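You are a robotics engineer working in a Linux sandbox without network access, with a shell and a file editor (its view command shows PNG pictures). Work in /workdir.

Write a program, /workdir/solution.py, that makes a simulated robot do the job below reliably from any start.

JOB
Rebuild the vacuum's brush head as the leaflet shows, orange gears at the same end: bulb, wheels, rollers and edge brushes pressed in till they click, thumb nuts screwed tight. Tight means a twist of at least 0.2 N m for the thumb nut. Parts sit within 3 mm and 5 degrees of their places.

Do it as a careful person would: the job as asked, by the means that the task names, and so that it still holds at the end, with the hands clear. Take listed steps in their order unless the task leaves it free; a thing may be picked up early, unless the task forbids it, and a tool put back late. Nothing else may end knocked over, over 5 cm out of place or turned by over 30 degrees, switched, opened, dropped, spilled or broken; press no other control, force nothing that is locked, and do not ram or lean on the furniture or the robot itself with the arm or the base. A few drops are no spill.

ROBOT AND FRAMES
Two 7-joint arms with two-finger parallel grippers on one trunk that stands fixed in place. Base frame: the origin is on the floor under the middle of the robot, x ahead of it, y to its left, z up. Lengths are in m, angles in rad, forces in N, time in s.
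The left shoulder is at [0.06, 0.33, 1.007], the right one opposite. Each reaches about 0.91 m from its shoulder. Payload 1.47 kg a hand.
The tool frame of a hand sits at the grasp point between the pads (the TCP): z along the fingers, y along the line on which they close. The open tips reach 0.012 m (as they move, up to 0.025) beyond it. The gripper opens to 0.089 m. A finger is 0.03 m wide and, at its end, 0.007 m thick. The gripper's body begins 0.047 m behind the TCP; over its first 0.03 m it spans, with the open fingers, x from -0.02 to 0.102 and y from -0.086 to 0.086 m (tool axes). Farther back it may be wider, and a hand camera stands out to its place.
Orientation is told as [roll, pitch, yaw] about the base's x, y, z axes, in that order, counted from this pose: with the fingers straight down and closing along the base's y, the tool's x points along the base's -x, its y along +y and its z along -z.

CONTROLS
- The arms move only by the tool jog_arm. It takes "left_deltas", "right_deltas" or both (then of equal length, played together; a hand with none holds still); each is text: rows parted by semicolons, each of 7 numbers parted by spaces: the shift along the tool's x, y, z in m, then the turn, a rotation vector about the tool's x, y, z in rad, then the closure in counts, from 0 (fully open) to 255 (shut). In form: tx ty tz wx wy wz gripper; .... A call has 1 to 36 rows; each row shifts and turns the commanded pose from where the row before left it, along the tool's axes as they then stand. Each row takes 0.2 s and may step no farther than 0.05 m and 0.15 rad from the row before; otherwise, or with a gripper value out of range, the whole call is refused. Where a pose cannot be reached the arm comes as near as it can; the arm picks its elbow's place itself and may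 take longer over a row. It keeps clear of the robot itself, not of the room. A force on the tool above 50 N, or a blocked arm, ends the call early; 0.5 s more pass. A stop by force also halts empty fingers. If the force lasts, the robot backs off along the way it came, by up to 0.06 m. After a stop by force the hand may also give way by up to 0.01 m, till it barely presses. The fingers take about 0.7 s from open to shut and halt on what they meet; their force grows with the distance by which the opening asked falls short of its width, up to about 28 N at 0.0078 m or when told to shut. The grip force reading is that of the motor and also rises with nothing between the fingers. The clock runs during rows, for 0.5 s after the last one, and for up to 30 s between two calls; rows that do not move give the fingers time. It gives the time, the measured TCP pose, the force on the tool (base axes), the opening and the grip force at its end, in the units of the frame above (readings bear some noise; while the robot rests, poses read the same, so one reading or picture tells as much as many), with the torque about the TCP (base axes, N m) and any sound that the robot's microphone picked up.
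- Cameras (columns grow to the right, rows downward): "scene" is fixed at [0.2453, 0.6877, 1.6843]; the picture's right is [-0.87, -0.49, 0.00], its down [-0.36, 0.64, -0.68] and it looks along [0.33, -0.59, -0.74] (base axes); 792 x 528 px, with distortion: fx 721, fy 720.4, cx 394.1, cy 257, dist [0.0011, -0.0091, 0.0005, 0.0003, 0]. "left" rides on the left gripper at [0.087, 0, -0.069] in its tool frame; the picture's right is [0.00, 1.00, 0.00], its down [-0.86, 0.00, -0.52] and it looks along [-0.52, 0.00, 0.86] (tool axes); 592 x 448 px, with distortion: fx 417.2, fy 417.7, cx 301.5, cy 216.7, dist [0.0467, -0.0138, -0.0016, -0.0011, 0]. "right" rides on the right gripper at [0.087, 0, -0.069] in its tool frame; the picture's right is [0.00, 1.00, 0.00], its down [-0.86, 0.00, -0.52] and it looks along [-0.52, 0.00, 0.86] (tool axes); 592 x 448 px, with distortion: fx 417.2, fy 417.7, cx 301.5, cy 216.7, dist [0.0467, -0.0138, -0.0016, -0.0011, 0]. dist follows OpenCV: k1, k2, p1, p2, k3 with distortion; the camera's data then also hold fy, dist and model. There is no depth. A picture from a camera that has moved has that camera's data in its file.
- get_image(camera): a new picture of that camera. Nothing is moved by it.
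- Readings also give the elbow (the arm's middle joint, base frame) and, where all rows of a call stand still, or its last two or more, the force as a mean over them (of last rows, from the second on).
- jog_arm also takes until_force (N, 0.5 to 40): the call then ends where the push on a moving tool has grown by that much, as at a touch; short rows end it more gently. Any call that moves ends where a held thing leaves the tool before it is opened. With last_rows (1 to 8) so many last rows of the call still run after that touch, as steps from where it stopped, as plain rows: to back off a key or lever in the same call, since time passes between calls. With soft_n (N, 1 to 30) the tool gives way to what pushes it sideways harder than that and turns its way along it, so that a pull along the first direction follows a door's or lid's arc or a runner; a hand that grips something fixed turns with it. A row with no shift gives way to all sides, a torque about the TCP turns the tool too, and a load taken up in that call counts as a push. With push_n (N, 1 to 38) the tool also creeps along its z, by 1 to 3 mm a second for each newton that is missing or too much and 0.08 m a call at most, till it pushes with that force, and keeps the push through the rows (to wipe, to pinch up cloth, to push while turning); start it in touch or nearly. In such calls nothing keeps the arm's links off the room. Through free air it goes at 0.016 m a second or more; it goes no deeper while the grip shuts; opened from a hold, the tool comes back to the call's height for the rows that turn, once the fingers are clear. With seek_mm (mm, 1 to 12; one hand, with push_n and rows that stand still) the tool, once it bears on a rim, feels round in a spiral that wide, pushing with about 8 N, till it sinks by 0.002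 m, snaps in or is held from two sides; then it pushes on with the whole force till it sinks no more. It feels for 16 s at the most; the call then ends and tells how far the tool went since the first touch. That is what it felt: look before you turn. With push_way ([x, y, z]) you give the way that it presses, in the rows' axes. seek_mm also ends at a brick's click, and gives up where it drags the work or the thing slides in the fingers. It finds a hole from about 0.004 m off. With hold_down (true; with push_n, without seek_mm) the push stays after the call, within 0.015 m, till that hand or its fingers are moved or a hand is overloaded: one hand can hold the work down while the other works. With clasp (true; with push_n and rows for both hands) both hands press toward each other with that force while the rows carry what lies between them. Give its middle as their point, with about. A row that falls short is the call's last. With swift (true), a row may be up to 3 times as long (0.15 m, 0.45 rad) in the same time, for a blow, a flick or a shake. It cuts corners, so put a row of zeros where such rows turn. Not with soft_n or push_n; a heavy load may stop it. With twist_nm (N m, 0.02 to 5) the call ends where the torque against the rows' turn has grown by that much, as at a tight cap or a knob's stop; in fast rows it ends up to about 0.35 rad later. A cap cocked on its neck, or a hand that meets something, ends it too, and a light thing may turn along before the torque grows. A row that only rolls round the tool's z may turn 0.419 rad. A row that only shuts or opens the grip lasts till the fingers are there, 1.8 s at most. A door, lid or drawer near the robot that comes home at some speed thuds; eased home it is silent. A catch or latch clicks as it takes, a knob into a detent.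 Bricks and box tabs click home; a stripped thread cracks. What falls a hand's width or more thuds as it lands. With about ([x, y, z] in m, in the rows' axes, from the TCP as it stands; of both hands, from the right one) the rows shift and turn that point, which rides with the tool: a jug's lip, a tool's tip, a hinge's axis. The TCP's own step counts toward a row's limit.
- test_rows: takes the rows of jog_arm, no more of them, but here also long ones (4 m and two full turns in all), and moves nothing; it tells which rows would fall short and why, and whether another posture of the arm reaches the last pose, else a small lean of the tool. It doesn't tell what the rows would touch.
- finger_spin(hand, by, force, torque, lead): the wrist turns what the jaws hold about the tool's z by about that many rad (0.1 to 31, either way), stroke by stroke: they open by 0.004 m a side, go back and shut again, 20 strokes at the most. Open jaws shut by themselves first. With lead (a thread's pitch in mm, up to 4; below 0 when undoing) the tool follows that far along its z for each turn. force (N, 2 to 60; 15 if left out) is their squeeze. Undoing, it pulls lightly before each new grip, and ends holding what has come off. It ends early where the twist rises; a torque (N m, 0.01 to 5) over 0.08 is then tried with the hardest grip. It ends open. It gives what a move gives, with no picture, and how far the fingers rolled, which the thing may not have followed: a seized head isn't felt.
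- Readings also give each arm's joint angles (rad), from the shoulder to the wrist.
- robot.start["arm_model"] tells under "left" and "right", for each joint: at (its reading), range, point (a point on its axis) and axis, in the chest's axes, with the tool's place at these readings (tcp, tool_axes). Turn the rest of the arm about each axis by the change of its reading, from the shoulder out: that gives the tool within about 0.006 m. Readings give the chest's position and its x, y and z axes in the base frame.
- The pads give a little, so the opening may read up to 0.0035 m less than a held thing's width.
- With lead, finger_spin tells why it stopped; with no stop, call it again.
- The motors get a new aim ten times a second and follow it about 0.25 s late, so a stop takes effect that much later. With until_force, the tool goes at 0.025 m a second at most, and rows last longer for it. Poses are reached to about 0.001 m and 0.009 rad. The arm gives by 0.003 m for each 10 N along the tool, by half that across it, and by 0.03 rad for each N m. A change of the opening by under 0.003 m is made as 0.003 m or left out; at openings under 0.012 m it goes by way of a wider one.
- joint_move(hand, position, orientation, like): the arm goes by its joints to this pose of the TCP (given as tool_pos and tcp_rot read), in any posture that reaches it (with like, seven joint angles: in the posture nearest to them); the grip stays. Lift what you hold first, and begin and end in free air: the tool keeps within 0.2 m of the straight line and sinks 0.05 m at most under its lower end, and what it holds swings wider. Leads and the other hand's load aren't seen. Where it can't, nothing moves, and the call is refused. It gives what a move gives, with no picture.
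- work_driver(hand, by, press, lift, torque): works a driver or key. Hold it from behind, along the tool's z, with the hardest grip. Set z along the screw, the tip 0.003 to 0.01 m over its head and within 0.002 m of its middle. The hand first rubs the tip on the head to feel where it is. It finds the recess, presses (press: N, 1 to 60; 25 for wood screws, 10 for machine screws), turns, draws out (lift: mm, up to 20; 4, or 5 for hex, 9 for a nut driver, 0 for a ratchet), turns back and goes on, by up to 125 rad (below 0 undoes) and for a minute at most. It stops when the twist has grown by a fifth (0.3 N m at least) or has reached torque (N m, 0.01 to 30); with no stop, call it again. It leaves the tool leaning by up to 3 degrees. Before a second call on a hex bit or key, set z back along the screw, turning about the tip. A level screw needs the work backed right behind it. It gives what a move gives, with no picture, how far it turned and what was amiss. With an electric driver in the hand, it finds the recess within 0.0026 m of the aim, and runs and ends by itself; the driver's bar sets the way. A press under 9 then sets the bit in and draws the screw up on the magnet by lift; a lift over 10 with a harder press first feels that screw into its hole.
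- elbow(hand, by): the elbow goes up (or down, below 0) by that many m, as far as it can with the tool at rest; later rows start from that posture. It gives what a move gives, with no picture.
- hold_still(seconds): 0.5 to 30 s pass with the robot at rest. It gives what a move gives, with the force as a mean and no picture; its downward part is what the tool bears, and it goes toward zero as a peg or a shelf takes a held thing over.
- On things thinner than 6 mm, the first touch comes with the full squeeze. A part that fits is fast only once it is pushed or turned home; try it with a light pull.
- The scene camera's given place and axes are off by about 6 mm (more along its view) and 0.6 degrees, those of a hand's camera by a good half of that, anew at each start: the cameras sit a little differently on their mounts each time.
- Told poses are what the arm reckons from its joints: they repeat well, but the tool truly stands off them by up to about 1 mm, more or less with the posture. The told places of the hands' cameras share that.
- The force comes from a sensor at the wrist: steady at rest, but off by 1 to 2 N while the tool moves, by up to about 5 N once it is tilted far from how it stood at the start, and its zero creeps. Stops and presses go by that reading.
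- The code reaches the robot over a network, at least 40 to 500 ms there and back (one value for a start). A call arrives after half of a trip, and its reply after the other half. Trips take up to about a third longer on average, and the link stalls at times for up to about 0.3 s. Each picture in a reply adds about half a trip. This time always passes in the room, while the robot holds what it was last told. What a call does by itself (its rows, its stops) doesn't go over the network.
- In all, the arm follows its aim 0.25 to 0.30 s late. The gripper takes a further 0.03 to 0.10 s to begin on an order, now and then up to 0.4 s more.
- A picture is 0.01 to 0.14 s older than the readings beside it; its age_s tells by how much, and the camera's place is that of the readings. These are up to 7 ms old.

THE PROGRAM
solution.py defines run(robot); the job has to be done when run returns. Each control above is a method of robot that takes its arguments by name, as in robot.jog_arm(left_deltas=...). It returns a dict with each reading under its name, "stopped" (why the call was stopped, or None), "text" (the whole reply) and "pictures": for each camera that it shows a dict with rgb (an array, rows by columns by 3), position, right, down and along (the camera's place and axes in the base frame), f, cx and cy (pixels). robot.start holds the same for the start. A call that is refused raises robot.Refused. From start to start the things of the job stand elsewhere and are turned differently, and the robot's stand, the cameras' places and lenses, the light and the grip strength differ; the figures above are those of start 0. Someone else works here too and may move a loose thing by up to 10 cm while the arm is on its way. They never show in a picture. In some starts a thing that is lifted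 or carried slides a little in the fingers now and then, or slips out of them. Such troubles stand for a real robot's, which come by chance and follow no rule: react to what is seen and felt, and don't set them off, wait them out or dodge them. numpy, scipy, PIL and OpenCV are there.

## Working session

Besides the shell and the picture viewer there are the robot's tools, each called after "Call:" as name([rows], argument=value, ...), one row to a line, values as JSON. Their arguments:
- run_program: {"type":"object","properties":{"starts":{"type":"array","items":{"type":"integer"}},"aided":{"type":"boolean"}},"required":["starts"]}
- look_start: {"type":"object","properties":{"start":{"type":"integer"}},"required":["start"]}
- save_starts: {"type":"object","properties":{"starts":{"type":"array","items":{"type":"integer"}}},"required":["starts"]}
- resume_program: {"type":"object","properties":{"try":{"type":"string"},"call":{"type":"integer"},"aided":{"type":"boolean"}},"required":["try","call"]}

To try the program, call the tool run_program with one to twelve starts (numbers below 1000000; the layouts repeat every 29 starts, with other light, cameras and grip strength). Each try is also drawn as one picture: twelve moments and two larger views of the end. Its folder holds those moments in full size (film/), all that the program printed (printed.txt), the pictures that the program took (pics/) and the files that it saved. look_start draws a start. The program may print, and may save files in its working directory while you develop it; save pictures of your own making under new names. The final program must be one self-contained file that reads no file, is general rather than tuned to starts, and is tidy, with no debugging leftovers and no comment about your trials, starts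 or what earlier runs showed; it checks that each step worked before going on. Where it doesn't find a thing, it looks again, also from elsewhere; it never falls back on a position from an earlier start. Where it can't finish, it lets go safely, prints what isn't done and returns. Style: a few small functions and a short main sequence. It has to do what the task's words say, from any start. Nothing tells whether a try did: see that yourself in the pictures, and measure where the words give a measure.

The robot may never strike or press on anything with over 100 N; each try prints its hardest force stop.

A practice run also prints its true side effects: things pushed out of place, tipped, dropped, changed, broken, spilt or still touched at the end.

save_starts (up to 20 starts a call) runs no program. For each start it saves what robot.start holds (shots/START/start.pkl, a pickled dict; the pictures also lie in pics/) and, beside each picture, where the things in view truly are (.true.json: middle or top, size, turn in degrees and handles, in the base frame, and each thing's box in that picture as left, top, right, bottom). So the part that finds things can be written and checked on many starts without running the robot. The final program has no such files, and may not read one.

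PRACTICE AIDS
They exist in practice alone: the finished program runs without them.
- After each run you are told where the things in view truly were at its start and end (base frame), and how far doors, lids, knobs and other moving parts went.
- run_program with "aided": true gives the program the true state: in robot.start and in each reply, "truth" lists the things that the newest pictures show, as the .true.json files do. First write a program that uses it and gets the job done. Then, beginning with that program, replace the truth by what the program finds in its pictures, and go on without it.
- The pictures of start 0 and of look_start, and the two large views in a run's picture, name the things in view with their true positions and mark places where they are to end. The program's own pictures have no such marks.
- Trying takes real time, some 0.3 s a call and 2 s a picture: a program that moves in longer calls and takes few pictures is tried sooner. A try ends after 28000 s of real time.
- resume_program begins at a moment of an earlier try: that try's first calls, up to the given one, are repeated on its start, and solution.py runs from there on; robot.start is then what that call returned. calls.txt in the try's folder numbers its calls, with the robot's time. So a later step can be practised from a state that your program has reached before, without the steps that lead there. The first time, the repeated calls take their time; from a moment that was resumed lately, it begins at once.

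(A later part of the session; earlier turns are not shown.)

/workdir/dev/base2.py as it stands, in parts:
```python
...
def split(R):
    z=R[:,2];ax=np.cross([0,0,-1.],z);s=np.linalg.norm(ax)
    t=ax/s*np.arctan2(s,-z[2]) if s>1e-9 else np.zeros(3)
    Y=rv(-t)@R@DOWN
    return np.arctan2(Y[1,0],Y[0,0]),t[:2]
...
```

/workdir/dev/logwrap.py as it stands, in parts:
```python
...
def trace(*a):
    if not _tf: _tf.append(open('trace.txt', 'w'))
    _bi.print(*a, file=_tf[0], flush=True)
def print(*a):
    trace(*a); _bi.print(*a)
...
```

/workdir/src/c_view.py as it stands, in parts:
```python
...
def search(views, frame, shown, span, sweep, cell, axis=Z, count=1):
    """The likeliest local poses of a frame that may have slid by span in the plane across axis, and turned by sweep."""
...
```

Call:
run_program(starts=[0,1,2,4], aided=true)

```text
start 0: the program ran to its end; ended at 810 s after 372 calls; force stops 0; side effects: none; picture: runs/013_start0/film.png
truly, at the start (base frame, m): brush head shell middle [0.698, -0.045, 0.78], turned -89.0 degrees; brush roll middle [0.7, 0.337, 0.778], turned 2.0 degrees; brush motor middle [0.833, 0.208, 0.772], turned -88.0 degrees; idler gear middle [0.638, 0.273, 0.773], turned -88.0 degrees; circuit board middle [0.716, 0.18, 0.773], turned -88.0 degrees; headlamp lens middle [0.767, 0.207, 0.774], turned -88.0 degrees; sole plate middle [0.748, -0.38, 0.771], turned -90.0 degrees; squeegee strip middle [0.618, -0.38, 0.764], turned -90.0 degrees; bearing block middle [0.649, 0.213, 0.774], turned -88.0 degrees; bearing block middle [0.651, 0.158, 0.774], turned -88.0 degrees; headlamp bulb middle [0.702, 0.27, 0.77], turned -88.0 degrees; rear wheel middle [0.579, 0.246, 0.779], turned -88.0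 degrees; front roller middle [0.61, -0.275, 0.766], turned -90.0 degrees; edge brush middle [0.544, -0.304, 0.76], turned 98.0 degrees; thumb nut middle [0.574, -0.354, 0.76], turned -24.0 degrees; rear wheel middle [0.581, 0.171, 0.779], turned -88.0 degrees
truly, at the end (base frame, m): brush head shell middle [0.565, -0.07, 0.78], turned -90.0 degrees; brush roll middle [0.532, -0.069, 0.789], turned -90.0 degrees; idler gear middle [0.564, -0.173, 0.778], turned 91.0 degrees; circuit board middle [0.562, -0.018, 0.757], turned -106.0 degrees; headlamp lens middle [0.475, -0.071, 0.774], turned 90.0 degrees; sole plate middle [0.565, -0.07, 0.803], turned -90.0 degrees; squeegee strip middle [0.607, -0.383, 0.764], turned -90.0 degrees; bearing block middle [0.532, 0.049, 0.774], turned 90.0 degrees; bearing block middle [0.532, -0.19, 0.774], turned -90.0 degrees; headlamp bulb middle [0.496, -0.07, 0.77], turned -129.0 degrees; rear wheel middle [0.631, 0.045, 0.793], turned -90.0 degrees; front roller middle [0.598, -0.278, 0.766], turned -90.0 degrees; edge brush middle [0.533, -0.308, 0.76], turned 99.0 degrees; thumb nut middle [0.638, -0.12, 0.805], turned -153.0 degrees; rear wheel middle [0.632, -0.185, 0.793], turned 90.0 degrees; front roller middle [0.6, -0.489, 0.766], turned -90.0 degrees

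start 1: the program ran to its end; ended at 855 s after 383 calls; force stops 2, the hardest at 52 N; side effects: none; picture: runs/013_start1/film.png
truly, at the start (base frame, m): brush head shell middle [0.674, 0.095, 0.78], turned -90.0 degrees; brush roll middle [0.705, 0.498, 0.778], turned -4.0 degrees; brush motor middle [0.823, 0.355, 0.772], turned -94.0 degrees; idler gear middle [0.636, 0.441, 0.773], turned -94.0 degrees; circuit board middle [0.703, 0.341, 0.773], turned -94.0 degrees; headlamp lens middle [0.757, 0.362, 0.774], turned -94.0 degrees; sole plate middle [0.754, -0.224, 0.771], turned -87.0 degrees; squeegee strip middle [0.624, -0.232, 0.764], turned -87.0 degrees; bearing block middle [0.641, 0.381, 0.774], turned -94.0 degrees; bearing block middle [0.636, 0.326, 0.774], turned -94.0 degrees; headlamp bulb middle [0.7, 0.431, 0.77], turned -94.0 degrees; rear wheel middle [0.574, 0.421, 0.779], turned -94.0 degrees; front roller middle [0.61, -0.127, 0.766], turned -87.0 degrees; edge brush middle [0.561, -0.14, 0.763], turned 3.0 degrees; thumb nut middle [0.545, -0.203, 0.76], turned 50.0 degrees; rear wheel middle [0.568, 0.346, 0.779], turned -94.0 degrees
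truly, at the end (base frame, m): brush head shell middle [0.561, -0.067, 0.78], turned -89.0 degrees; brush roll middle [0.528, -0.069, 0.789], turned -89.0 degrees; brush motor middle [0.588, -0.128, 0.776], turned -89.0 degrees; idler gear middle [0.562, -0.169, 0.778], turned 91.0 degrees; circuit board middle [0.577, -0.018, 0.765], turned -142.0 degrees; headlamp lens middle [0.468, -0.077, 0.796], turned 73.0 degrees; sole plate middle [0.562, -0.067, 0.806], turned -89.0 degrees; squeegee strip middle [0.603, -0.381, 0.764], turned -89.0 degrees; bearing block middle [0.526, 0.051, 0.774], turned 91.0 degrees; bearing block middle [0.53, -0.187, 0.774], turned -89.0 degrees; rear wheel middle [0.626, 0.049, 0.793], turned -89.0 degrees; front roller middle [0.594, -0.276, 0.766], turned -89.0 degrees; edge brush middle [0.544, -0.287, 0.763], turned 1.0 degrees; thumb nut middle [0.526, -0.349, 0.76], turned 47.0 degrees; rear wheel middle [0.63, -0.181, 0.793], turned -89.0 degrees; thumb nut middle [0.639, -0.136, 0.806], turned -126.0 degrees

start 2: the program ran to its end; ended at 849 s after 372 calls; force stops 0; side effects: none; picture: runs/013_start2/film.png
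truly, at the start (base frame, m): brush head shell middle [0.684, 0.01, 0.78], turned 19.0 degrees; brush roll middle [0.703, 0.389, 0.778], turned 2.0 degrees; brush motor middle [0.837, 0.26, 0.772], turned -88.0 degrees; idler gear middle [0.641, 0.324, 0.773], turned -88.0 degrees; circuit board middle [0.719, 0.232, 0.773], turned -88.0 degrees; headlamp lens middle [0.77, 0.259, 0.774], turned -88.0 degrees; sole plate middle [0.748, -0.33, 0.771], turned -90.0 degrees; squeegee strip middle [0.618, -0.33, 0.764], turned -90.0 degrees; bearing block middle [0.653, 0.264, 0.774], turned -88.0 degrees; bearing block middle [0.655, 0.209, 0.774], turned -88.0 degrees; headlamp bulb middle [0.706, 0.321, 0.77], turned -88.0 degrees; rear wheel middle [0.582, 0.296, 0.779], turned -88.0 degrees; front roller middle [0.61, -0.225, 0.766], turned -90.0 degrees; edge brush middle [0.56, -0.235, 0.763], turned 0.0 degrees; thumb nut middle [0.549, -0.299, 0.76], turned 22.0 degrees; rear wheel middle [0.585, 0.221, 0.779], turned -88.0 degrees
truly, at the end (base frame, m): brush head shell middle [0.567, -0.071, 0.78], turned -90.0 degrees; brush roll middle [0.535, -0.071, 0.789], turned -90.0 degrees; brush motor middle [0.594, -0.132, 0.776], turned -90.0 degrees; idler gear middle [0.566, -0.172, 0.778], turned 90.0 degrees; circuit board middle [0.597, -0.021, 0.773], turned -90.0 degrees; headlamp lens middle [0.478, -0.07, 0.774], turned 90.0 degrees; sole plate middle [0.568, -0.072, 0.803], turned -90.0 degrees; squeegee strip middle [0.605, -0.379, 0.764], turned -89.0 degrees; bearing block middle [0.535, 0.049, 0.774], turned 90.0 degrees; bearing block middle [0.534, -0.189, 0.774], turned -90.0 degrees; headlamp bulb middle [0.498, -0.071, 0.77], turned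 -109.0 degrees; rear wheel middle [0.635, 0.044, 0.793], turned -90.0 degrees; front roller middle [0.596, -0.274, 0.766], turned -89.0 degrees; edge brush middle [0.546, -0.285, 0.763], turned 1.0 degrees; thumb nut middle [0.64, -0.121, 0.805], turned -135.0 degrees; rear wheel middle [0.634, -0.186, 0.793], turned 91.0 degrees

start 4: the program ran to its end; ended at 745 s after 387 calls; force stops 0; side effects: none; picture: runs/013_start4/film.png
truly, at the start (base frame, m): brush head shell middle [0.677, -0.093, 0.78], turned -75.0 degrees; brush roll middle [0.747, 0.319, 0.778], turned 2.0 degrees; brush motor middle [0.88, 0.191, 0.772], turned -88.0 degrees; idler gear middle [0.685, 0.255, 0.773], turned -88.0 degrees; circuit board middle [0.763, 0.162, 0.773], turned -88.0 degrees; headlamp lens middle [0.814, 0.189, 0.774], turned -88.0 degrees; sole plate middle [0.798, -0.43, 0.771], turned -90.0 degrees; squeegee strip middle [0.668, -0.43, 0.764], turned -90.0 degrees; bearing block middle [0.697, 0.195, 0.774], turned -88.0 degrees; bearing block middle [0.699, 0.14, 0.774], turned -88.0 degrees; headlamp bulb middle [0.75, 0.252, 0.77], turned -88.0 degrees; rear wheel middle [0.626, 0.227, 0.779], turned -88.0 degrees; front roller middle [0.66, -0.325, 0.766], turned -90.0 degrees; edge brush middle [0.61, -0.335, 0.763], turned 0.0 degrees; thumb nut middle [0.615, -0.4, 0.76], turned -90.0 degrees; rear wheel middle [0.629, 0.152, 0.779], turned -88.0 degrees
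truly, at the end (base frame, m): brush head shell middle [0.623, -0.086, 0.78], turned -94.0 degrees; brush roll middle [0.59, -0.084, 0.789], turned -94.0 degrees; idler gear middle [0.614, -0.187, 0.778], turned 86.0 degrees; circuit board middle [0.626, -0.055, 0.757], turned -75.0 degrees; headlamp lens middle [0.53, -0.087, 0.796], turned 70.0 degrees; sole plate middle [0.624, -0.085, 0.806], turned -94.0 degrees; squeegee strip middle [0.608, -0.427, 0.764], turned -90.0 degrees; bearing block middle [0.598, 0.036, 0.774], turned 86.0 degrees; bearing block middle [0.582, -0.202, 0.774], turned -94.0 degrees; headlamp bulb middle [0.554, -0.081, 0.77], turned -115.0 degrees; rear wheel middle [0.698, 0.024, 0.793], turned -93.0 degrees; front roller middle [0.6, -0.322, 0.766], turned -90.0 degrees; edge brush middle [0.55, -0.332, 0.763], turned 1.0 degrees; thumb nut middle [0.928, 0.06, 0.762], turned 38.0 degrees; rear wheel middle [0.682, -0.205, 0.793], turned -94.0 degrees; front roller middle [0.601, -0.532, 0.766], turned -90.0 degrees
```

```bash
cd /workdir && cat > dev/brief.py <<'E'
import sys,re,glob
for run in sys.argv[1:]:
  for d in sorted(glob.glob('/workdir/runs/%s*'%run)):
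    print('=====',d.split('/')[-1]);line='';lastw=None
    for l in open(d+'/trace.txt'):
        if l.startswith('--- state'):
            if 'nut on' in l: continue
            print(line);line=l.split('state')[1].strip()+':'
        elif 'check' in l:
            m=re.search(r' (-?\d\.\d\d) local.*?(true .*)?$',l);t=re.search(r'true .*?(\[.*?\]) yaw (\S+) tilt (\S+)',l);line+=' chk %s%s'%(m[1],' '+t[1].replace(' ','')+'t'+t[3] if t else '')
        elif 'in_hand' in l:
            m=re.search(r' (-?\d\.\d\d) local (\[.*?\])',l);t=re.search(r'true .*?(\[.*?\]) yaw (\S+) tilt (\S+)',l);line+=' ih %s%s'%(m[1],t[1].replace(' ','')+'t'+t[3] if t else '')
        elif 'HIGH' in l: line+=' H'+l.split()[-1]
        elif 'after seek' in l: line+=' seek%.1f'%(1e3*float(l.split()[-1]))
        elif 'snap' in l: line+=' SNAP'+re.search(r'F \[.*?, .*?, (.*?)\]',l)[1]
        elif 'heard' in l: line+=' '+re.search(r"'heard', '(.*?)'",l)[1].upper()
        elif 'passed its limit' in l: line+=' LIMIT'
        elif 'match' in l and '0.130' in l: line+=' WIDE'
        elif not l.startswith(' ') and l.strip(): line+=' >'+l.strip()[:110]
    print(line)
E
python3 dev/brief.py 013 | cut -c1-230
```

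```text
===== 013_start0

65 circuit board: chk 0.63 [-0.1,0.4,-0.1]t0 ih 0.73[-0.2,1.0,0.0]t0 ih 0.71[0.2,0.8,-0.5]t1 H0.2 chk 0.47 [-32.9,3.0,-15.7]t90
89 bulb: chk 0.71 [-0.3,0.8,0.1]t0 ih 0.48[-0.4,0.2,-0.4]t1 ih 0.51[-0.1,-0.1,-0.0]t1 H0.6 SNAP37.3 chk 0.75 [0.0,0.1,0.5]t0
120 idler gear: chk 0.49 [-0.0,0.2,0.2]t11 ih 0.07[0.3,0.0,0.3]t11 ih 0.10[-0.2,-0.2,-0.3]t11 H18.9 seek0.4 chk 0.46 [-0.8,0.7,0.5]t11
143 bearing block: chk 0.71 [0.6,0.6,0.1]t0 ih 0.67[0.4,0.9,0.1]t1 ih 0.62[0.6,0.5,0.8]t1 H15.1 seek0.2 chk 0.72 [-0.3,0.7,0.5]t0
168 bearing block: chk 0.66 [-0.1,-0.0,-0.2]t0 ih 0.56[-0.4,-0.1,0.3]t0 ih 0.54[-0.7,-0.4,0.3]t0 H-0.0 chk 0.66 [-1.0,0.7,0.2]t0
190 motor: chk 0.62 [-0.6,-9.0,-0.2]t11 ih 0.47[-0.4,-9.0,0.3]t12 ih 0.55[-0.2,-8.9,1.4]t12 H-1.1 chk 0.53 [-0.6,-9.5,-0.2]t11
214 lens: chk 0.92 [0.0,0.1,-0.3]t0 ih 0.86[-0.6,0.8,-0.5]t0 ih 0.86[-0.0,0.8,-0.7]t0 H0.5 chk 0.92 [0.8,-0.0,0.9]t0
236 brush roll: chk 0.79 [-0.3,-0.0,1.0]t11 ih 0.65[-0.5,1.0,0.3]t12 ih 0.63[0.3,0.6,0.6]t12 H0.2 chk 0.82 [-0.5,1.7,0.7]t11
260 rear wheel: chk 0.59 [0.2,-0.0,0.6]t11 ih 0.69[-0.2,-0.1,0.1]t11 ih 0.60[0.0,-0.2,0.3]t11 H0.5 SNAP29.7 chk 0.47 [-0.1,0.8,0.7]t11
288 rear wheel: chk 0.57 [0.3,-0.3,-0.0]t11 ih 0.65[-0.5,0.0,-0.7]t11 ih 0.74[-0.5,0.1,-0.5]t11 H1.8 SNAP31.7 chk 0.65 [-0.1,0.1,0.7]t32
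324 sole plate: chk 0.70 [-0.8,-0.9,8.5]t0 ih 0.67[-0.0,-0.0,8.1]t0 ih 0.71[-0.5,-0.5,7.0]t0 H1.6 chk 0.70 [0.0,-0.1,8.3]t0
345 thumb nut: chk 0.85 [-0.1,-0.5,-0.5]t0 ih 0.59[0.4,0.1,-0.4]t0 ih 0.58[-0.1,-0.2,-0.5]t0 H10.9 >: [[1.0, 0.0, 0.0], [0.0, 1.0, 0.0], [0.0, 0.0, 1.0]] >fingers rolled: 20.769 >strokes: 7 >: [[1.0, 0.0, 0.0], [0.0, 1.0, 0.0], [0
372 done:
===== 013_start1

66 circuit board: chk 0.61 [-1.0,0.7,0.5]t2 ih 0.76[-0.3,0.1,0.5]t0 ih 0.74[0.2,-0.7,0.9]t0 H0.5 chk 0.02 [-11.4,-1.4,-6.8]t77
89 bulb: chk 0.76 [-0.4,0.5,0.7]t0 ih 0.55[0.5,0.3,1.6]t0 ih 0.39[-1.0,0.4,-0.6]t1 H6.7 seek0.0 LIMIT chk 0.78 [-0.6,0.0,0.7]t0
124 idler gear: chk 0.49 [-0.6,-0.4,1.0]t11 ih 0.03[-0.0,1.0,0.6]t12 ih 0.03[-0.2,0.7,1.3]t12 H0.3 chk 0.41 [-0.6,0.7,1.6]t11
148 bearing block: chk 0.71 [-1.0,-0.5,0.7]t0 ih 0.68[0.3,0.2,1.4]t1 ih 0.66[-0.2,0.4,1.3]t1 H0.8 chk 0.70 [-0.2,0.5,0.4]t0
170 bearing block: chk 0.67 [-1.5,-1.7,-0.1]t0 ih 0.47[0.0,0.6,-0.3]t0 ih 0.49[-0.4,0.8,0.1]t1 H-0.2 chk 0.68 [0.3,0.7,0.7]t0
194 motor: chk 0.61 [0.1,-10.0,0.3]t11 ih 0.40[-0.1,-9.8,1.3]t11 ih 0.46[-0.4,-9.2,0.9]t11 H-1.4 chk 0.60 [-0.0,-9.1,0.9]t11
216 lens: chk 0.86 [-1.6,2.1,0.2]t0 ih 0.74[0.2,-1.9,-0.0]t0 ih 0.76[-0.0,-1.1,0.7]t1 WIDE H37.5 seek18.3 chk 0.88 [20.2,0.6,-3.6]t0
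241 brush roll: chk 0.80 [-0.4,-0.4,1.5]t11 ih 0.63[0.2,0.8,2.4]t11 ih 0.67[0.1,0.2,1.0]t11 WIDE H-1.4 chk 0.77 [0.2,-0.5,1.7]t11
262 rear wheel: chk 0.71 [-0.9,0.5,0.9]t11 ih 0.50[-0.8,0.2,1.4]t12 ih 0.55[-1.6,1.2,-2.8]t12 H-1.2 SNAP2.0 chk 0.55 [0.6,1.3,0.8]t12
295 rear wheel: chk 0.65 [0.0,-0.3,1.1]t11 ih 0.65[-1.4,0.5,0.8]t12 ih 0.70[-1.3,0.8,0.1]t11 H1.0 SNAP28.9 chk 0.61 [-1.0,-0.0,1.6]t12
334 sole plate: chk 0.71 [0.0,0.3,9.0]t0 ih 0.55[0.2,-0.1,8.9]t1 WIDE ih 0.30[-0.8,0.2,8.1]t8 LIMIT H21.7 seek19.3 chk 0.41 [-2.8,13.1,-13.8]t0
359 thumb nut: chk 0.82 [51.9,31.1,3.1]t0 ih 0.65[-7.2,-55.2,-85.9]t12 WIDE ih 0.59[-7.9,-55.1,-30.7]t12 WIDE H14.3 >: [[1.0, 0.0, 0.0], [0.0, 1.0, 0.0], [0.0, 0.0, 1.0]] >stops so far: 3, the hardest at 52 N >fingers rolled: 8.20
383 done:
===== 013_start2

66 circuit board: chk 0.74 [0.3,0.9,0.0]t0 ih 0.64[-0.5,1.6,-0.6]t1 ih 0.71[-0.5,1.2,-0.7]t1 H-0.1 chk 0.57 [0.5,0.5,0.9]t0
89 bulb: chk 0.80 [0.1,0.2,-0.1]t0 ih 0.52[0.3,0.9,0.1]t0 ih 0.47[0.1,0.6,-0.8]t1 H8.1 seek1.2 SNAP39.4 chk 0.79 [-0.2,0.4,0.1]t0
121 idler gear: chk 0.48 [1.1,0.3,0.2]t11 ih 0.06[0.9,-0.2,0.3]t12 ih 0.11[-0.2,0.2,-0.2]t12 H0.2 chk 0.41 [0.1,-0.3,1.5]t11
145 bearing block: chk 0.74 [-0.1,-0.0,0.0]t0 ih 0.70[0.9,1.1,0.8]t1 ih 0.70[0.9,0.1,0.4]t1 H-0.2 chk 0.72 [-0.2,0.8,-0.3]t0
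169 bearing block: chk 0.69 [-0.4,-0.3,0.0]t0 ih 0.42[0.3,0.3,-0.5]t1 ih 0.50[0.7,0.4,0.0]t1 H-0.1 chk 0.70 [0.6,0.2,0.3]t0
192 motor: chk 0.64 [-0.1,-9.6,0.7]t11 ih 0.32[-0.1,-9.7,0.4]t11 ih 0.28[0.4,-9.9,0.6]t11 H0.9 chk 0.59 [0.8,-9.5,0.6]t11
216 lens: chk 0.90 [0.3,0.1,0.5]t0 ih 0.83[0.6,0.4,0.5]t0 ih 0.82[0.3,0.2,1.5]t0 H-0.3 chk 0.94 [0.7,0.2,0.6]t0
239 brush roll: chk 0.78 [0.1,1.0,1.3]t11 ih 0.43[0.7,-0.5,-0.1]t11 ih 0.67[0.4,-0.3,1.3]t11 H-0.8 chk 0.80 [1.1,-0.5,0.8]t11
263 rear wheel: chk 0.68 [0.4,1.2,0.5]t11 ih 0.56[1.1,0.3,-0.2]t12 ih 0.65[-0.9,0.1,-3.2]t11 H-0.5 SNAP13.7 chk 0.61 [0.2,-0.1,1.3]t11
289 rear wheel: chk 0.67 [-0.9,0.6,0.0]t11 ih 0.65[0.2,0.0,1.1]t11 ih 0.59[-2.6,0.3,-3.5]t11 H-1.8 SNAP12.6 chk 0.63 [1.5,0.4,1.6]t16
324 sole plate: chk 0.72 [-0.4,-0.4,8.5]t0 ih 0.55[-0.1,-1.0,7.6]t0 ih 0.59[-0.1,-2.1,7.0]t1 H15.6 seek2.5 chk 0.73 [0.6,-0.5,8.8]t0
350 thumb nut: chk 0.77 [-0.6,-0.5,-0.7]t0 ih 0.64[-0.4,-1.0,-0.3]t0 ih 0.65[-0.2,-0.6,-0.7]t0 H10.9 >: [[1.0, 0.0, 0.0], [0.0, 1.0, 0.0], [0.0, 0.0, 1.0]] >fingers rolled: 20.769 >strokes: 7 >: [[1.0, 0.0, 0.0], [0.0, 1.0, 0.0], 
372 done:
===== 013_start4

65 circuit board: chk 0.70 [-0.3,0.9,-0.8]t0 ih 0.77[0.1,0.7,-0.6]t1 ih 0.74[-0.3,0.4,-1.1]t1 H1.2 chk 0.54 [-29.0,-20.4,-16.5]t90
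89 bulb: chk 0.77 [0.2,-0.8,-1.3]t0 ih 0.52[0.9,-0.6,-1.6]t0 ih 0.47[0.9,-0.2,-1.7]t1 H2.5 SNAP0.0 chk 0.75 [0.1,-0.4,-0.4]t0
123 idler gear: chk 0.45 [0.5,-0.6,-0.8]t11 ih 0.07[0.4,-0.1,0.2]t12 ih 0.12[-0.4,0.8,-0.8]t12 H0.7 chk 0.45 [1.8,-1.2,-0.0]t11
147 bearing block: chk 0.74 [0.1,0.0,-0.6]t0 ih 0.69[-0.3,-0.3,-1.4]t1 ih 0.69[-1.1,-0.5,-1.8]t0 H0.5 chk 0.69 [0.4,-0.9,-0.5]t0
170 bearing block: chk 0.68 [0.9,-0.0,-0.7]t0 ih 0.59[0.6,-0.5,-1.2]t0 ih 0.61[0.2,-0.1,-0.8]t0 H-0.7 chk 0.68 [-0.2,-0.1,-1.0]t0
192 motor: chk 0.64 [0.5,-10.4,-1.1]t11 ih 0.48[0.6,-10.0,-0.5]t11 ih 0.58[-0.1,-10.7,-0.5]t11 H0.1 chk 0.44 [2.2,-10.8,-0.8]t11
214 lens: chk 0.88 [-0.2,0.8,-0.6]t0 ih 0.76[-0.3,-0.7,-0.1]t0 ih 0.80[0.6,-0.5,-0.3]t0 H39.0 seek21.5 chk 0.86 [0.5,-3.9,19.4]t25
239 brush roll: chk 0.79 [-0.9,0.1,-0.4]t11 ih 0.66[0.6,2.3,-1.8]t11 ih 0.66[0.2,0.9,-1.3]t11 WIDE H0.4 chk 0.77 [0.0,-1.7,-0.4]t11
263 rear wheel: chk 0.70 [1.2,-0.1,-0.2]t11 ih 0.57[0.7,0.4,-1.0]t11 ih 0.52[0.9,-0.1,-0.6]t11 H1.1 SNAP29.4 chk 0.57 [0.2,0.3,-0.1]t0
293 rear wheel: chk 0.64 [-0.0,-0.2,-1.3]t11 ih 0.66[-0.2,0.0,-1.1]t12 ih 0.73[-0.8,-0.3,-1.8]t12 SNAP1.1 H2.2 chk 0.60 [1.5,-0.3,0.6]t13
337 sole plate: chk 0.60 [0.6,0.5,10.0]t0 ih 0.63[-0.4,1.1,9.6]t1 WIDE ih 0.37[-0.1,1.6,9.0]t9 WIDE H21.2 seek18.3 chk 0.38 [-0.8,8.9,-14.7]t0
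363 thumb nut: chk 0.85 [-1.0,1.0,-0.1]t0 ih 0.63[-0.0,-0.6,-0.1]t0 WIDE ih 0.59[-0.3,-0.3,-0.1]t0 WIDE H12.3 >: [[1.0, 0.0, 0.0], [0.0, 1.0, 0.0], [0.0, 0.0, 1.0]] >stops so far: 1 >fingers rolled: 5.061 >strokes: 2 >stopped: the
387 done:
```

```bash
cd /workdir && wc -l src/*.py dev/*.py && cat src/a_geom.py src/b_things.py
```

```text
   214 src/a_geom.py
   114 src/b_things.py
   167 src/c_view.py
   136 src/d_arm.py
   153 src/e_bench.py
   102 src/f_drag.py
   146 src/g_parts.py
    68 dev/ba.py
    70 dev/base.py
    57 dev/base2.py
    20 dev/brief.py
    17 dev/cam.py
    43 dev/crop.py
    25 dev/ex1.py
    40 dev/ex2.py
    33 dev/ex3.py
    11 dev/ex4.py
    15 dev/ex5.py
     8 dev/ex6.py
    12 dev/ex7.py
    13 dev/ex8.py
    17 dev/fake.py
    16 dev/lay.py
    15 dev/lay2.py
    24 dev/lg.py
    37 dev/logwrap.py
    68 dev/mf1.py
    69 dev/mf2.py
    15 dev/modelfit.py
    45 dev/models0.py
    22 dev/models1.py
    16 dev/mont.py
    27 dev/off.py
    39 dev/tr.py
  1874 total
import functools
import itertools
from collections import namedtuple

import cv2
import numpy as np
from scipy import ndimage
from scipy.spatial.transform import Rotation

MM = 1e-3
TABLE = 0.75                                 # height of the table top
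DOWN = np.diag([-1.0, 1.0, -1.0, 1.0])       # a hand with its fingers straight down
X, Y, Z = range(3)


class Trouble(Exception):
    """A step did not work out."""


# ---------------------------------------------------------------- poses (4 x 4, metres)

def shift(x=0.0, y=0.0, z=0.0):
    pose = np.eye(4)
    pose[:3, 3] = x, y, z
    return pose


def turn(x=0.0, y=0.0, z=0.0):
    pose = np.eye(4)
    pose[:3, :3] = cv2.Rodrigues(np.array([x, y, z], float))[0]
    return pose


def at(x=0.0, y=0.0, z=0.0, yaw=0.0):
    """A pose from millimetres and degrees."""
    return shift(x * MM, y * MM, z * MM) @ turn(z=np.radians(yaw))


def nudge(pose, step):
    """A pose shifted, and turned about its own origin, along the axes that it is given in."""
    return shift(*pose[:3, 3] + step[:3]) @ turn(*step[3:]) @ shift(*-pose[:3, 3]) @ pose


def steps(pose):
    return np.r_[pose[:3, 3], Rotation.from_matrix(pose[:3, :3]).as_rotvec()]


def inv(pose):
    return np.linalg.inv(pose)


def carry(pose, points):
    return np.asarray(points) @ pose[:3, :3].T + pose[:3, 3]


def yaw_of(pose):
    return np.arctan2(pose[1, 0], pose[0, 0])


def raised(pose, by):
    return shift(z=by) @ pose


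def apart(a, b):
    """The distance and the angle between two poses."""
    return np.linalg.norm(steps(inv(a) @ b).reshape(2, 3), axis=1)


def wrap(angle):
    return (angle + np.pi) % (2 * np.pi) - np.pi


def unit(vectors):
    return vectors / np.maximum(np.linalg.norm(vectors, axis=-1, keepdims=True), 1e-12)


# ---------------------------------------------------------------- shapes (given in mm)

def box(x, y, z):
    """A box from three ranges; a single number means that far to either side."""
    return [("box", np.array([(-r, r) if np.isscalar(r) else sorted(r) for r in (x, y, z)]).T * MM)]


def rod(axis, span, radius, centre=(0, 0, 0), rims=True):
    span = (-span, span) if np.isscalar(span) else span
    middle = np.array(centre, float)
    middle[axis] = np.mean(span)
    return [("rod", (axis, middle * MM, radius * MM, np.ptp(span) / 2 * MM, rims))]


def ball(centre, radius):
    return [("ball", (np.array(centre) * MM, radius * MM))]


def pocket(x, y, half_x, half_y, z, wall):
    """Four walls round an opening."""
    return [solid for s in (-1, 1) for solid in
            box((x + s * half_x, x + s * (half_x + wall)), (y - half_y - wall, y + half_y + wall), z)
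            + box((x - half_x, x + half_x), (y + s * half_y, y + s * (half_y + wall)), z)]


def forks(x, y, apart, half_y, notch, z):
    """Two notched plates for an axle; z is their foot, the notch's floor and their top."""
    return [solid for px in (x - apart, x + apart) for solid in
            box((px - 1.5, px + 1.5), (y - half_y, y + half_y), z[:2])
            + box((px - 1.5, px + 1.5), (y - half_y, y - notch), z[1:])
            + box((px - 1.5, px + 1.5), (y + notch, y + half_y), z[1:])]


def spread(length, pitch):
    count = max(int(length / pitch + 0.637), 1)
    return (np.arange(count) + 0.5) / count


class Shape:
    """Boxes, rods and balls: gives points on their outlines and tells what they hide."""

    def __init__(self, solids, pitch=2.0):
        self.pitch = pitch * MM
        self.boxes = np.array([s for kind, s in solids if kind == "box"]).reshape(-1, 2, 3)
        self.rods = [s for kind, s in solids if kind == "rod"]
        self.balls = [s for kind, s in solids if kind == "ball"]
        edges = [np.zeros((0, 6))] + [self.box_edges(*b) for b in self.boxes]
        self.edges = np.vstack(edges + [self.rod_rims(*r[:4]) for r in self.rods if r[4]])
        self.skin = np.unique(np.vstack([self.outline(eye)[:, :3] for eye in np.r_[np.eye(3), 1 - np.eye(3), [[1, 1, -1]]]]), axis=0)
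        self.radius = np.linalg.norm(self.skin, axis=1).max()

    def box_edges(self, low, high):
        edges = []
        for axis, a, b in itertools.product(range(3), (low, high), (low, high)):
            along = low[axis] + spread(high[axis] - low[axis], self.pitch) * (high[axis] - low[axis])
            edge = np.zeros((len(along), 6))
            edge[:, axis], edge[:, axis + 3] = along, 1
            edge[:, (axis + 1) % 3], edge[:, (axis + 2) % 3] = a[(axis + 1) % 3], b[(axis + 2) % 3]
            sides = np.delete(np.eye(3), axis, 0) * 0.05 * MM
            filled = sum(self.holds(edge[:, :3] + s @ sides) * 1 for s in np.array([[1, 1], [1, -1], [-1, 1], [-1, -1]]))
            edges.append(edge[filled % 2 == 1])         # seams within a flat face don't show
        return np.vstack(edges)

    def holds(self, points):
        return ((points[:, None] > self.boxes[:, 0]) & (points[:, None] < self.boxes[:, 1])).all(2).any(1)

    def circle(self, middle, radius, u, v):
        angle = 2 * np.pi * spread(max(2 * np.pi * radius, 8 * self.pitch), self.pitch)[:, None]
        return np.c_[middle + radius * (np.cos(angle) * u + np.sin(angle) * v), np.cos(angle) * v - np.sin(angle) * u]

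    def rod_rims(self, axis, middle, radius, half):
        along, u, v = np.roll(np.eye(3), -axis, 0)
        return np.vstack([self.circle(middle + s * half * along, radius, u, v) for s in (-1, 1)])

    def outline(self, eye):
        """Rows of point and tangent on all edges, with the silhouettes seen from eye."""
        lines = [self.edges]
        for axis, middle, radius, half, _ in self.rods:
            along = np.eye(3)[axis]
            out = (eye - middle) * (1 - along)
            cos = min(radius / max(np.linalg.norm(out), 1e-9), 1)
            line = middle + (2 * spread(2 * half, self.pitch)[:, None] - 1) * half * along
            for side in (-1, 1):
                normal = cos * unit(out) + side * np.sqrt(1 - cos ** 2) * np.cross(along, unit(out))
                lines.append(np.c_[line + radius * normal, np.tile(along, (len(line), 1))])
        for middle, radius in self.balls:
            sight = unit(eye - middle)
            u = unit(np.cross(sight, [0.6, 0.8, 0]))
            lines.append(self.circle(middle, radius, u, np.cross(sight, u)))
        return np.vstack(lines)

    def distance(self, points):
        """How far each point is from the shape (below 0 inside)."""
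        beyond = [np.maximum(self.boxes[:, 0] - points[:, None], points[:, None] - self.boxes[:, 1])]
        for axis, middle, radius, half, _ in self.rods:
            out = np.linalg.norm(np.delete(points - middle, axis, 1), axis=1) - radius
            beyond.append(np.c_[out, np.abs(points - middle)[:, axis] - half, out * 0 - 1][:, None])
        for middle, radius in self.balls:
            beyond.append(np.c_[np.linalg.norm(points - middle, axis=1) - radius, -np.ones((len(points), 2))][:, None])
        beyond = np.hstack(beyond)
        return (np.linalg.norm(np.maximum(beyond, 0), axis=2) + np.minimum(beyond.max(2), 0)).min(1)

    def hides(self, points, eye):
        """Which of the points lie behind the shape, seen from eye."""
        skin, ray = 0.1 * MM, eye - points + 1e-9

        def slab(low, high, start, way):
            a, b = (low - start) / way, (high - start) / way
            return np.minimum(a, b), np.maximum(a, b)

        def round_span(start, way, radius):
            a, b = (way * way).sum(1), (start * way).sum(1)
            gap = b * b - a * ((start * start).sum(1) - radius ** 2)
            root = np.sqrt(np.abs(gap)) * np.sign(gap)
            return (-b - root) / a, (-b + root) / a

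        enter, leave = slab(self.boxes[:, 0] + skin, self.boxes[:, 1] - skin, points[:, None], ray[:, None])
        hidden = (np.maximum(enter.max(2), 0) < np.minimum(leave.min(2), 1)).any(1)
        for axis, middle, radius, half, _ in self.rods:
            across, start = 1 - np.eye(3)[axis], points - middle
            a, b = round_span(start * across, ray * across, radius - skin)
            c, d = slab(skin - half, half - skin, start[:, axis], ray[:, axis])
            hidden |= np.maximum(np.maximum(a, c), 0) < np.minimum(np.minimum(b, d), 1)
        for middle, radius in self.balls:
            a, b = round_span(points - middle, ray, radius - skin)
            hidden |= np.maximum(a, 0) < b
        return hidden


def gap(shape, pose, things):
    """The least distance from a shape to any of the things, told up to 2 cm."""
    least = 0.02
    for thing in things:
        relative = inv(pose) @ thing.pose
        for solid, points in (shape, carry(relative, thing.shape.skin)), (thing.shape, carry(inv(relative), shape.skin)):
            near = ((points > solid.skin.min(0) - least) & (points < solid.skin.max(0) + least)).all(1)
            least = solid.distance(points[near]).min(initial=least)
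    return least


# ---------------------------------------------------------------- the things of the job
# Millimetres. In the shell, x runs to the gears' end, y to the rear wheels and z up.

def mirrored(half):
    return half(-1) + half(1)


def tray(half_x, half_y):
    return box(half_x, half_y, (0, 4)) + pocket(0, 0, half_x - 3, half_y - 3, (4, 10.7), 3)


SHELL = (box(140, 95, (0, 4.2)) + box(140, (92, 95), (4, 44)) + pocket(-50, 30, 30.8, 1.6, (4, 15), 2.6)
         + pocket(50, 26, 36.3, 19.3, (4, 18), 2.6) + box((13.7, 86.3), (6.7, 45.3), (4, 8)) + rod(Z, (4, 13.6), 8.9, (0, -69, 0))
         + forks(102, -1.1, 7.5, 7.7, 3.25, (4, 22, 31.6))
         + mirrored(lambda s: box((s * 137, s * 140), 95, (4, 44)) + box((s * 46.4, s * 140), (-95, -92), (4, 44))
                    + box((s * 46.4, s * 55), (-87.8, -84.8), (4, 44)) + box((s * 52.2, s * 55), (-95, -84.8), (4, 44))
                    + box((s * 140, s * 144), 93, (6, 19.6)) + pocket(s * 119, -33, 7, 14, (4, 20), 2.6)
                    + forks(s * 115, 67, 9.5, 7.7, 3.25, (4, 39.4, 48.3))
                    + rod(Z, (4, 44), 7.2, (s * 50, 73, 0)) + rod(Z, (44, 59), 3.1, (s * 50, 73, 0))))
DRIVE_TRAY = (tray(125, 165) + pocket(72.5, 10, 30.6, 1.4, (4, 12.4), 2.8) + pocket(47.5, 62, 52, 2, (4, 12.4), 2.8)
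              + pocket(38.5, 128.5, 35.3, 18.7, (4, 12.4), 2.8) + rod(Z, (4, 11.4), 8.9, (-17.5, 0, 0))
              + forks(-22.5, -64.6, 7.5, 7.5, 3.2, (4, 20.5, 26.4))
              + mirrored(lambda s: pocket(65 + s * 27.5, -55, 6.5, 13.5, (4, 12.4), 2.8)
                         + forks(40 + s * 37.5, -124.6, 9.4, 7.6, 3.2, (4, 26.2, 32.6))
                         + box((-93, -77), (s * 114.3, s * 117.3), (4, 24))))
SOLE_TRAY = (tray(149.6, 161.8) + pocket(0, -71.7, 61, 2.6, (4, 12.3), 2.5)
             + mirrored(lambda s: forks(s * 105, -79.5, 14.4, 5.5, 2.7, (4, 13.7, 18.9))
                        + box((s * 76, s * 84), (-22, 138), (4, 12))))
PLATE = (box(140.2, (-95.2, -54.9), (0, 3)) + box(140.2, (-11.1, 41.2), (0, 3)) + box(97.2, (41, 69.8), (0, 3))
         + box(97.2, (76.3, 95.2), (0, 3)) + box(46.8, (41, 95.2), (0, 3)) + pocket(0, 3, 60.8, 2.7, (3, 13), 2.9)
         + mirrored(lambda s: box((s * 110.9, s * 140.2), (-95.2, 41.2), (0, 3)) + box((s * 53.2, s * 97.2), (41, 95.2), (0, 3))
                    + pocket(s * 127, -33.1, 7.1, 15.6, (3, 12.2), 2.9) + forks(s * 75, -75, 14.5, 6.4, 2.8, (3, 10.4, 16.6))))
BOARD = box(30, 1, 18.7) + box(3.5, 3, (-1, 5)) + mirrored(lambda s: box((s * 15, s * 25), 2.8, (-5, 6)))
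BULB = rod(Z, (1, 8.8), 7.2, rims=False) + ball((0, 0, 8.8), 7.2) + ball((0, 0, 1), 7.2) + rod(Z, (-16, -5), 5)
IDLER = rod(X, 5.2, 15.1) + rod(X, 11.8, 2.4)
BLOCK = box(6.1, 13.1, (-20, 10.2)) + mirrored(lambda s: box(6.1, (s * 4.8, s * 13.1), (10.2, 20)))
MOTOR = rod(X, (-35, -27.3), 18.3) + rod(X, (-27.3, 34.6), 18.1) + rod(X, (34.6, 45.4), 2) + rod(X, (45.4, 56), 9.6)
LENS = box(51.2, 1.6, 20)
ROLL = rod(X, (-108, 97.5), 16.2) + rod(X, (97.5, 108.7), 17) + rod(X, 123.5, 3.7)
WHEEL = rod(X, 6.6, 22.4) + rod(X, 7, 12.8) + rod(X, 12.8, 2.5)
NUT = rod(Z, 6, 13) + rod(Z, (5.9, 6.05), 2.6)
ROLLER = rod(X, 11.9, 8.2) + rod(X, 17.8, 1.8)
SQUEEGEE = box(59.8, 2, 10.5)
BRUSH = box(5.7, 14.7, (-9.3, 6.3)) + box(3.8, 12.6, (6.3, 9.7))


class Frame:
    """A pose that rides on another frame, or stands by itself."""

    def __init__(self, base=None, local=np.eye(4)):
        self.base, self.local = base, local

    @property
    def ground(self):
        return np.eye(4) if self.base is None else self.base.pose

    @property
    def pose(self):
        return self.ground @ self.local

    def put(self, pose, base):
        self.base = base
        self.local = inv(self.ground) @ pose

    def rides_on(self, frame):
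        return self is frame or (self.base is not None and self.base.rides_on(frame))


class Thing(Frame):
    """A frame with a shape. A loose one may be anywhere on its base; height is how far above that it stands."""

    def __init__(self, name, solids, base, local=np.eye(4), loose=True):
        super().__init__(base, local)
        self.name, self.shape, self.loose = name, Shape(solids), loose
        self.sure = 0.38 if self.shape.radius > 0.15 else 0.5        # the support from which it counts as seen


# The fingers close along the part's y, turned by yaw, on that width, with their tips at that height over the spot.
Grip = namedtuple("Grip", "yaw width tips spot", defaults=[(0, 0, 0)])


class Part(Thing):
    """A thing with its seat, the turns about z that leave it the same, and the ways to hold it."""

    def __init__(self, name, solids, base, local, seat, grips, turns=(0, 180), loose=False, clicks=False):
        super().__init__(name, solids, base, local, loose)
        self.seat, self.grips, self.turns, self.clicks = seat, grips, turns, clicks


def parts_in_order(shell, drive, sole):
    """The parts in the order of the leaflet's steps."""
    both, any_turn = (1, -1), range(0, 360, 20)
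    plate = Part("sole plate", PLATE, sole, at(0, 58, 12.3), Frame(shell, at(z=44)), [Grip(0, 11.2, 1.5, (0, 3, 3))], [0], loose=True)
    return [
        Part("circuit board", BOARD, drive, at(72.5, 10, 23), Frame(shell, at(-50, 30, 23)), [Grip(0, 1.8, 6)], [0]),
        Part("bulb", BULB, drive, at(-17.5, 0, 20.2), Frame(shell, at(0, -69, 20.2)), [Grip(0, 14.2, -2)], any_turn, clicks=True),
        Part("idler gear", IDLER, drive, at(-22.5, -64.6, 23), Frame(shell, at(102, -1.1, 27.5)), [Grip(0, 30, -5)]),
        *[Part("bearing block", BLOCK, drive, at(65 + s * 27.5, -55, 24.1), Frame(shell, at(s * 119, -33, 24.2)),
               [Grip(0, 26.2, 3), Grip(90, 12.2, 11.8)]) for s in both],
        Part("motor", MOTOR, drive, at(38.5, 128.5, 22), Frame(shell, at(50, 26, 26)), [Grip(0, 36.2, -5.5)], [0]),
        Part("lens", LENS, drive, at(47.5, 62, 24.1), Frame(shell, at(0, -90, 24.2)), [Grip(0, 3.2, 4, (22, 0, 0))]),
        Part("brush roll", ROLL, drive, at(-85, 0, 27.8, 90), Frame(shell, at(0, -33, 39)), [Grip(0, 33, -6)], [0]),
        *[Part("rear wheel", WHEEL, drive, at(40 + s * 37.5, -124.6, 28.9), Frame(shell, at(s * 115, 67, 42.5)),
               [Grip(90, 13.6, 10)], clicks=True) for s in both],
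        plate,
        *[Part("thumb nut", NUT, sole, at(z=10.2), Frame(shell, at(s * 50, 73, 53)), [Grip(0, 26, -3.5)], any_turn, loose=True)
          for s in both],
        *[Part("front roller", ROLLER, sole, at(s * 105, -79.5, 15.6), Frame(plate, at(s * 75, -75, 12.2)),
               [Grip(0, 16.4, -4)], clicks=True) for s in both],
        Part("squeegee", SQUEEGEE, sole, at(0, -71.7, 14.3), Frame(plate, at(0, 3, 13.5)), [Grip(0, 4, 1.5)]),
        *[Part("edge brush", BRUSH, sole, at(z=13.3), Frame(plate, at(s * 127, -33.1, 12.3)),
               [Grip(0, 29.4, 1), Grip(90, 11.4, 1)], loose=True, clicks=True) for s in both]]
```

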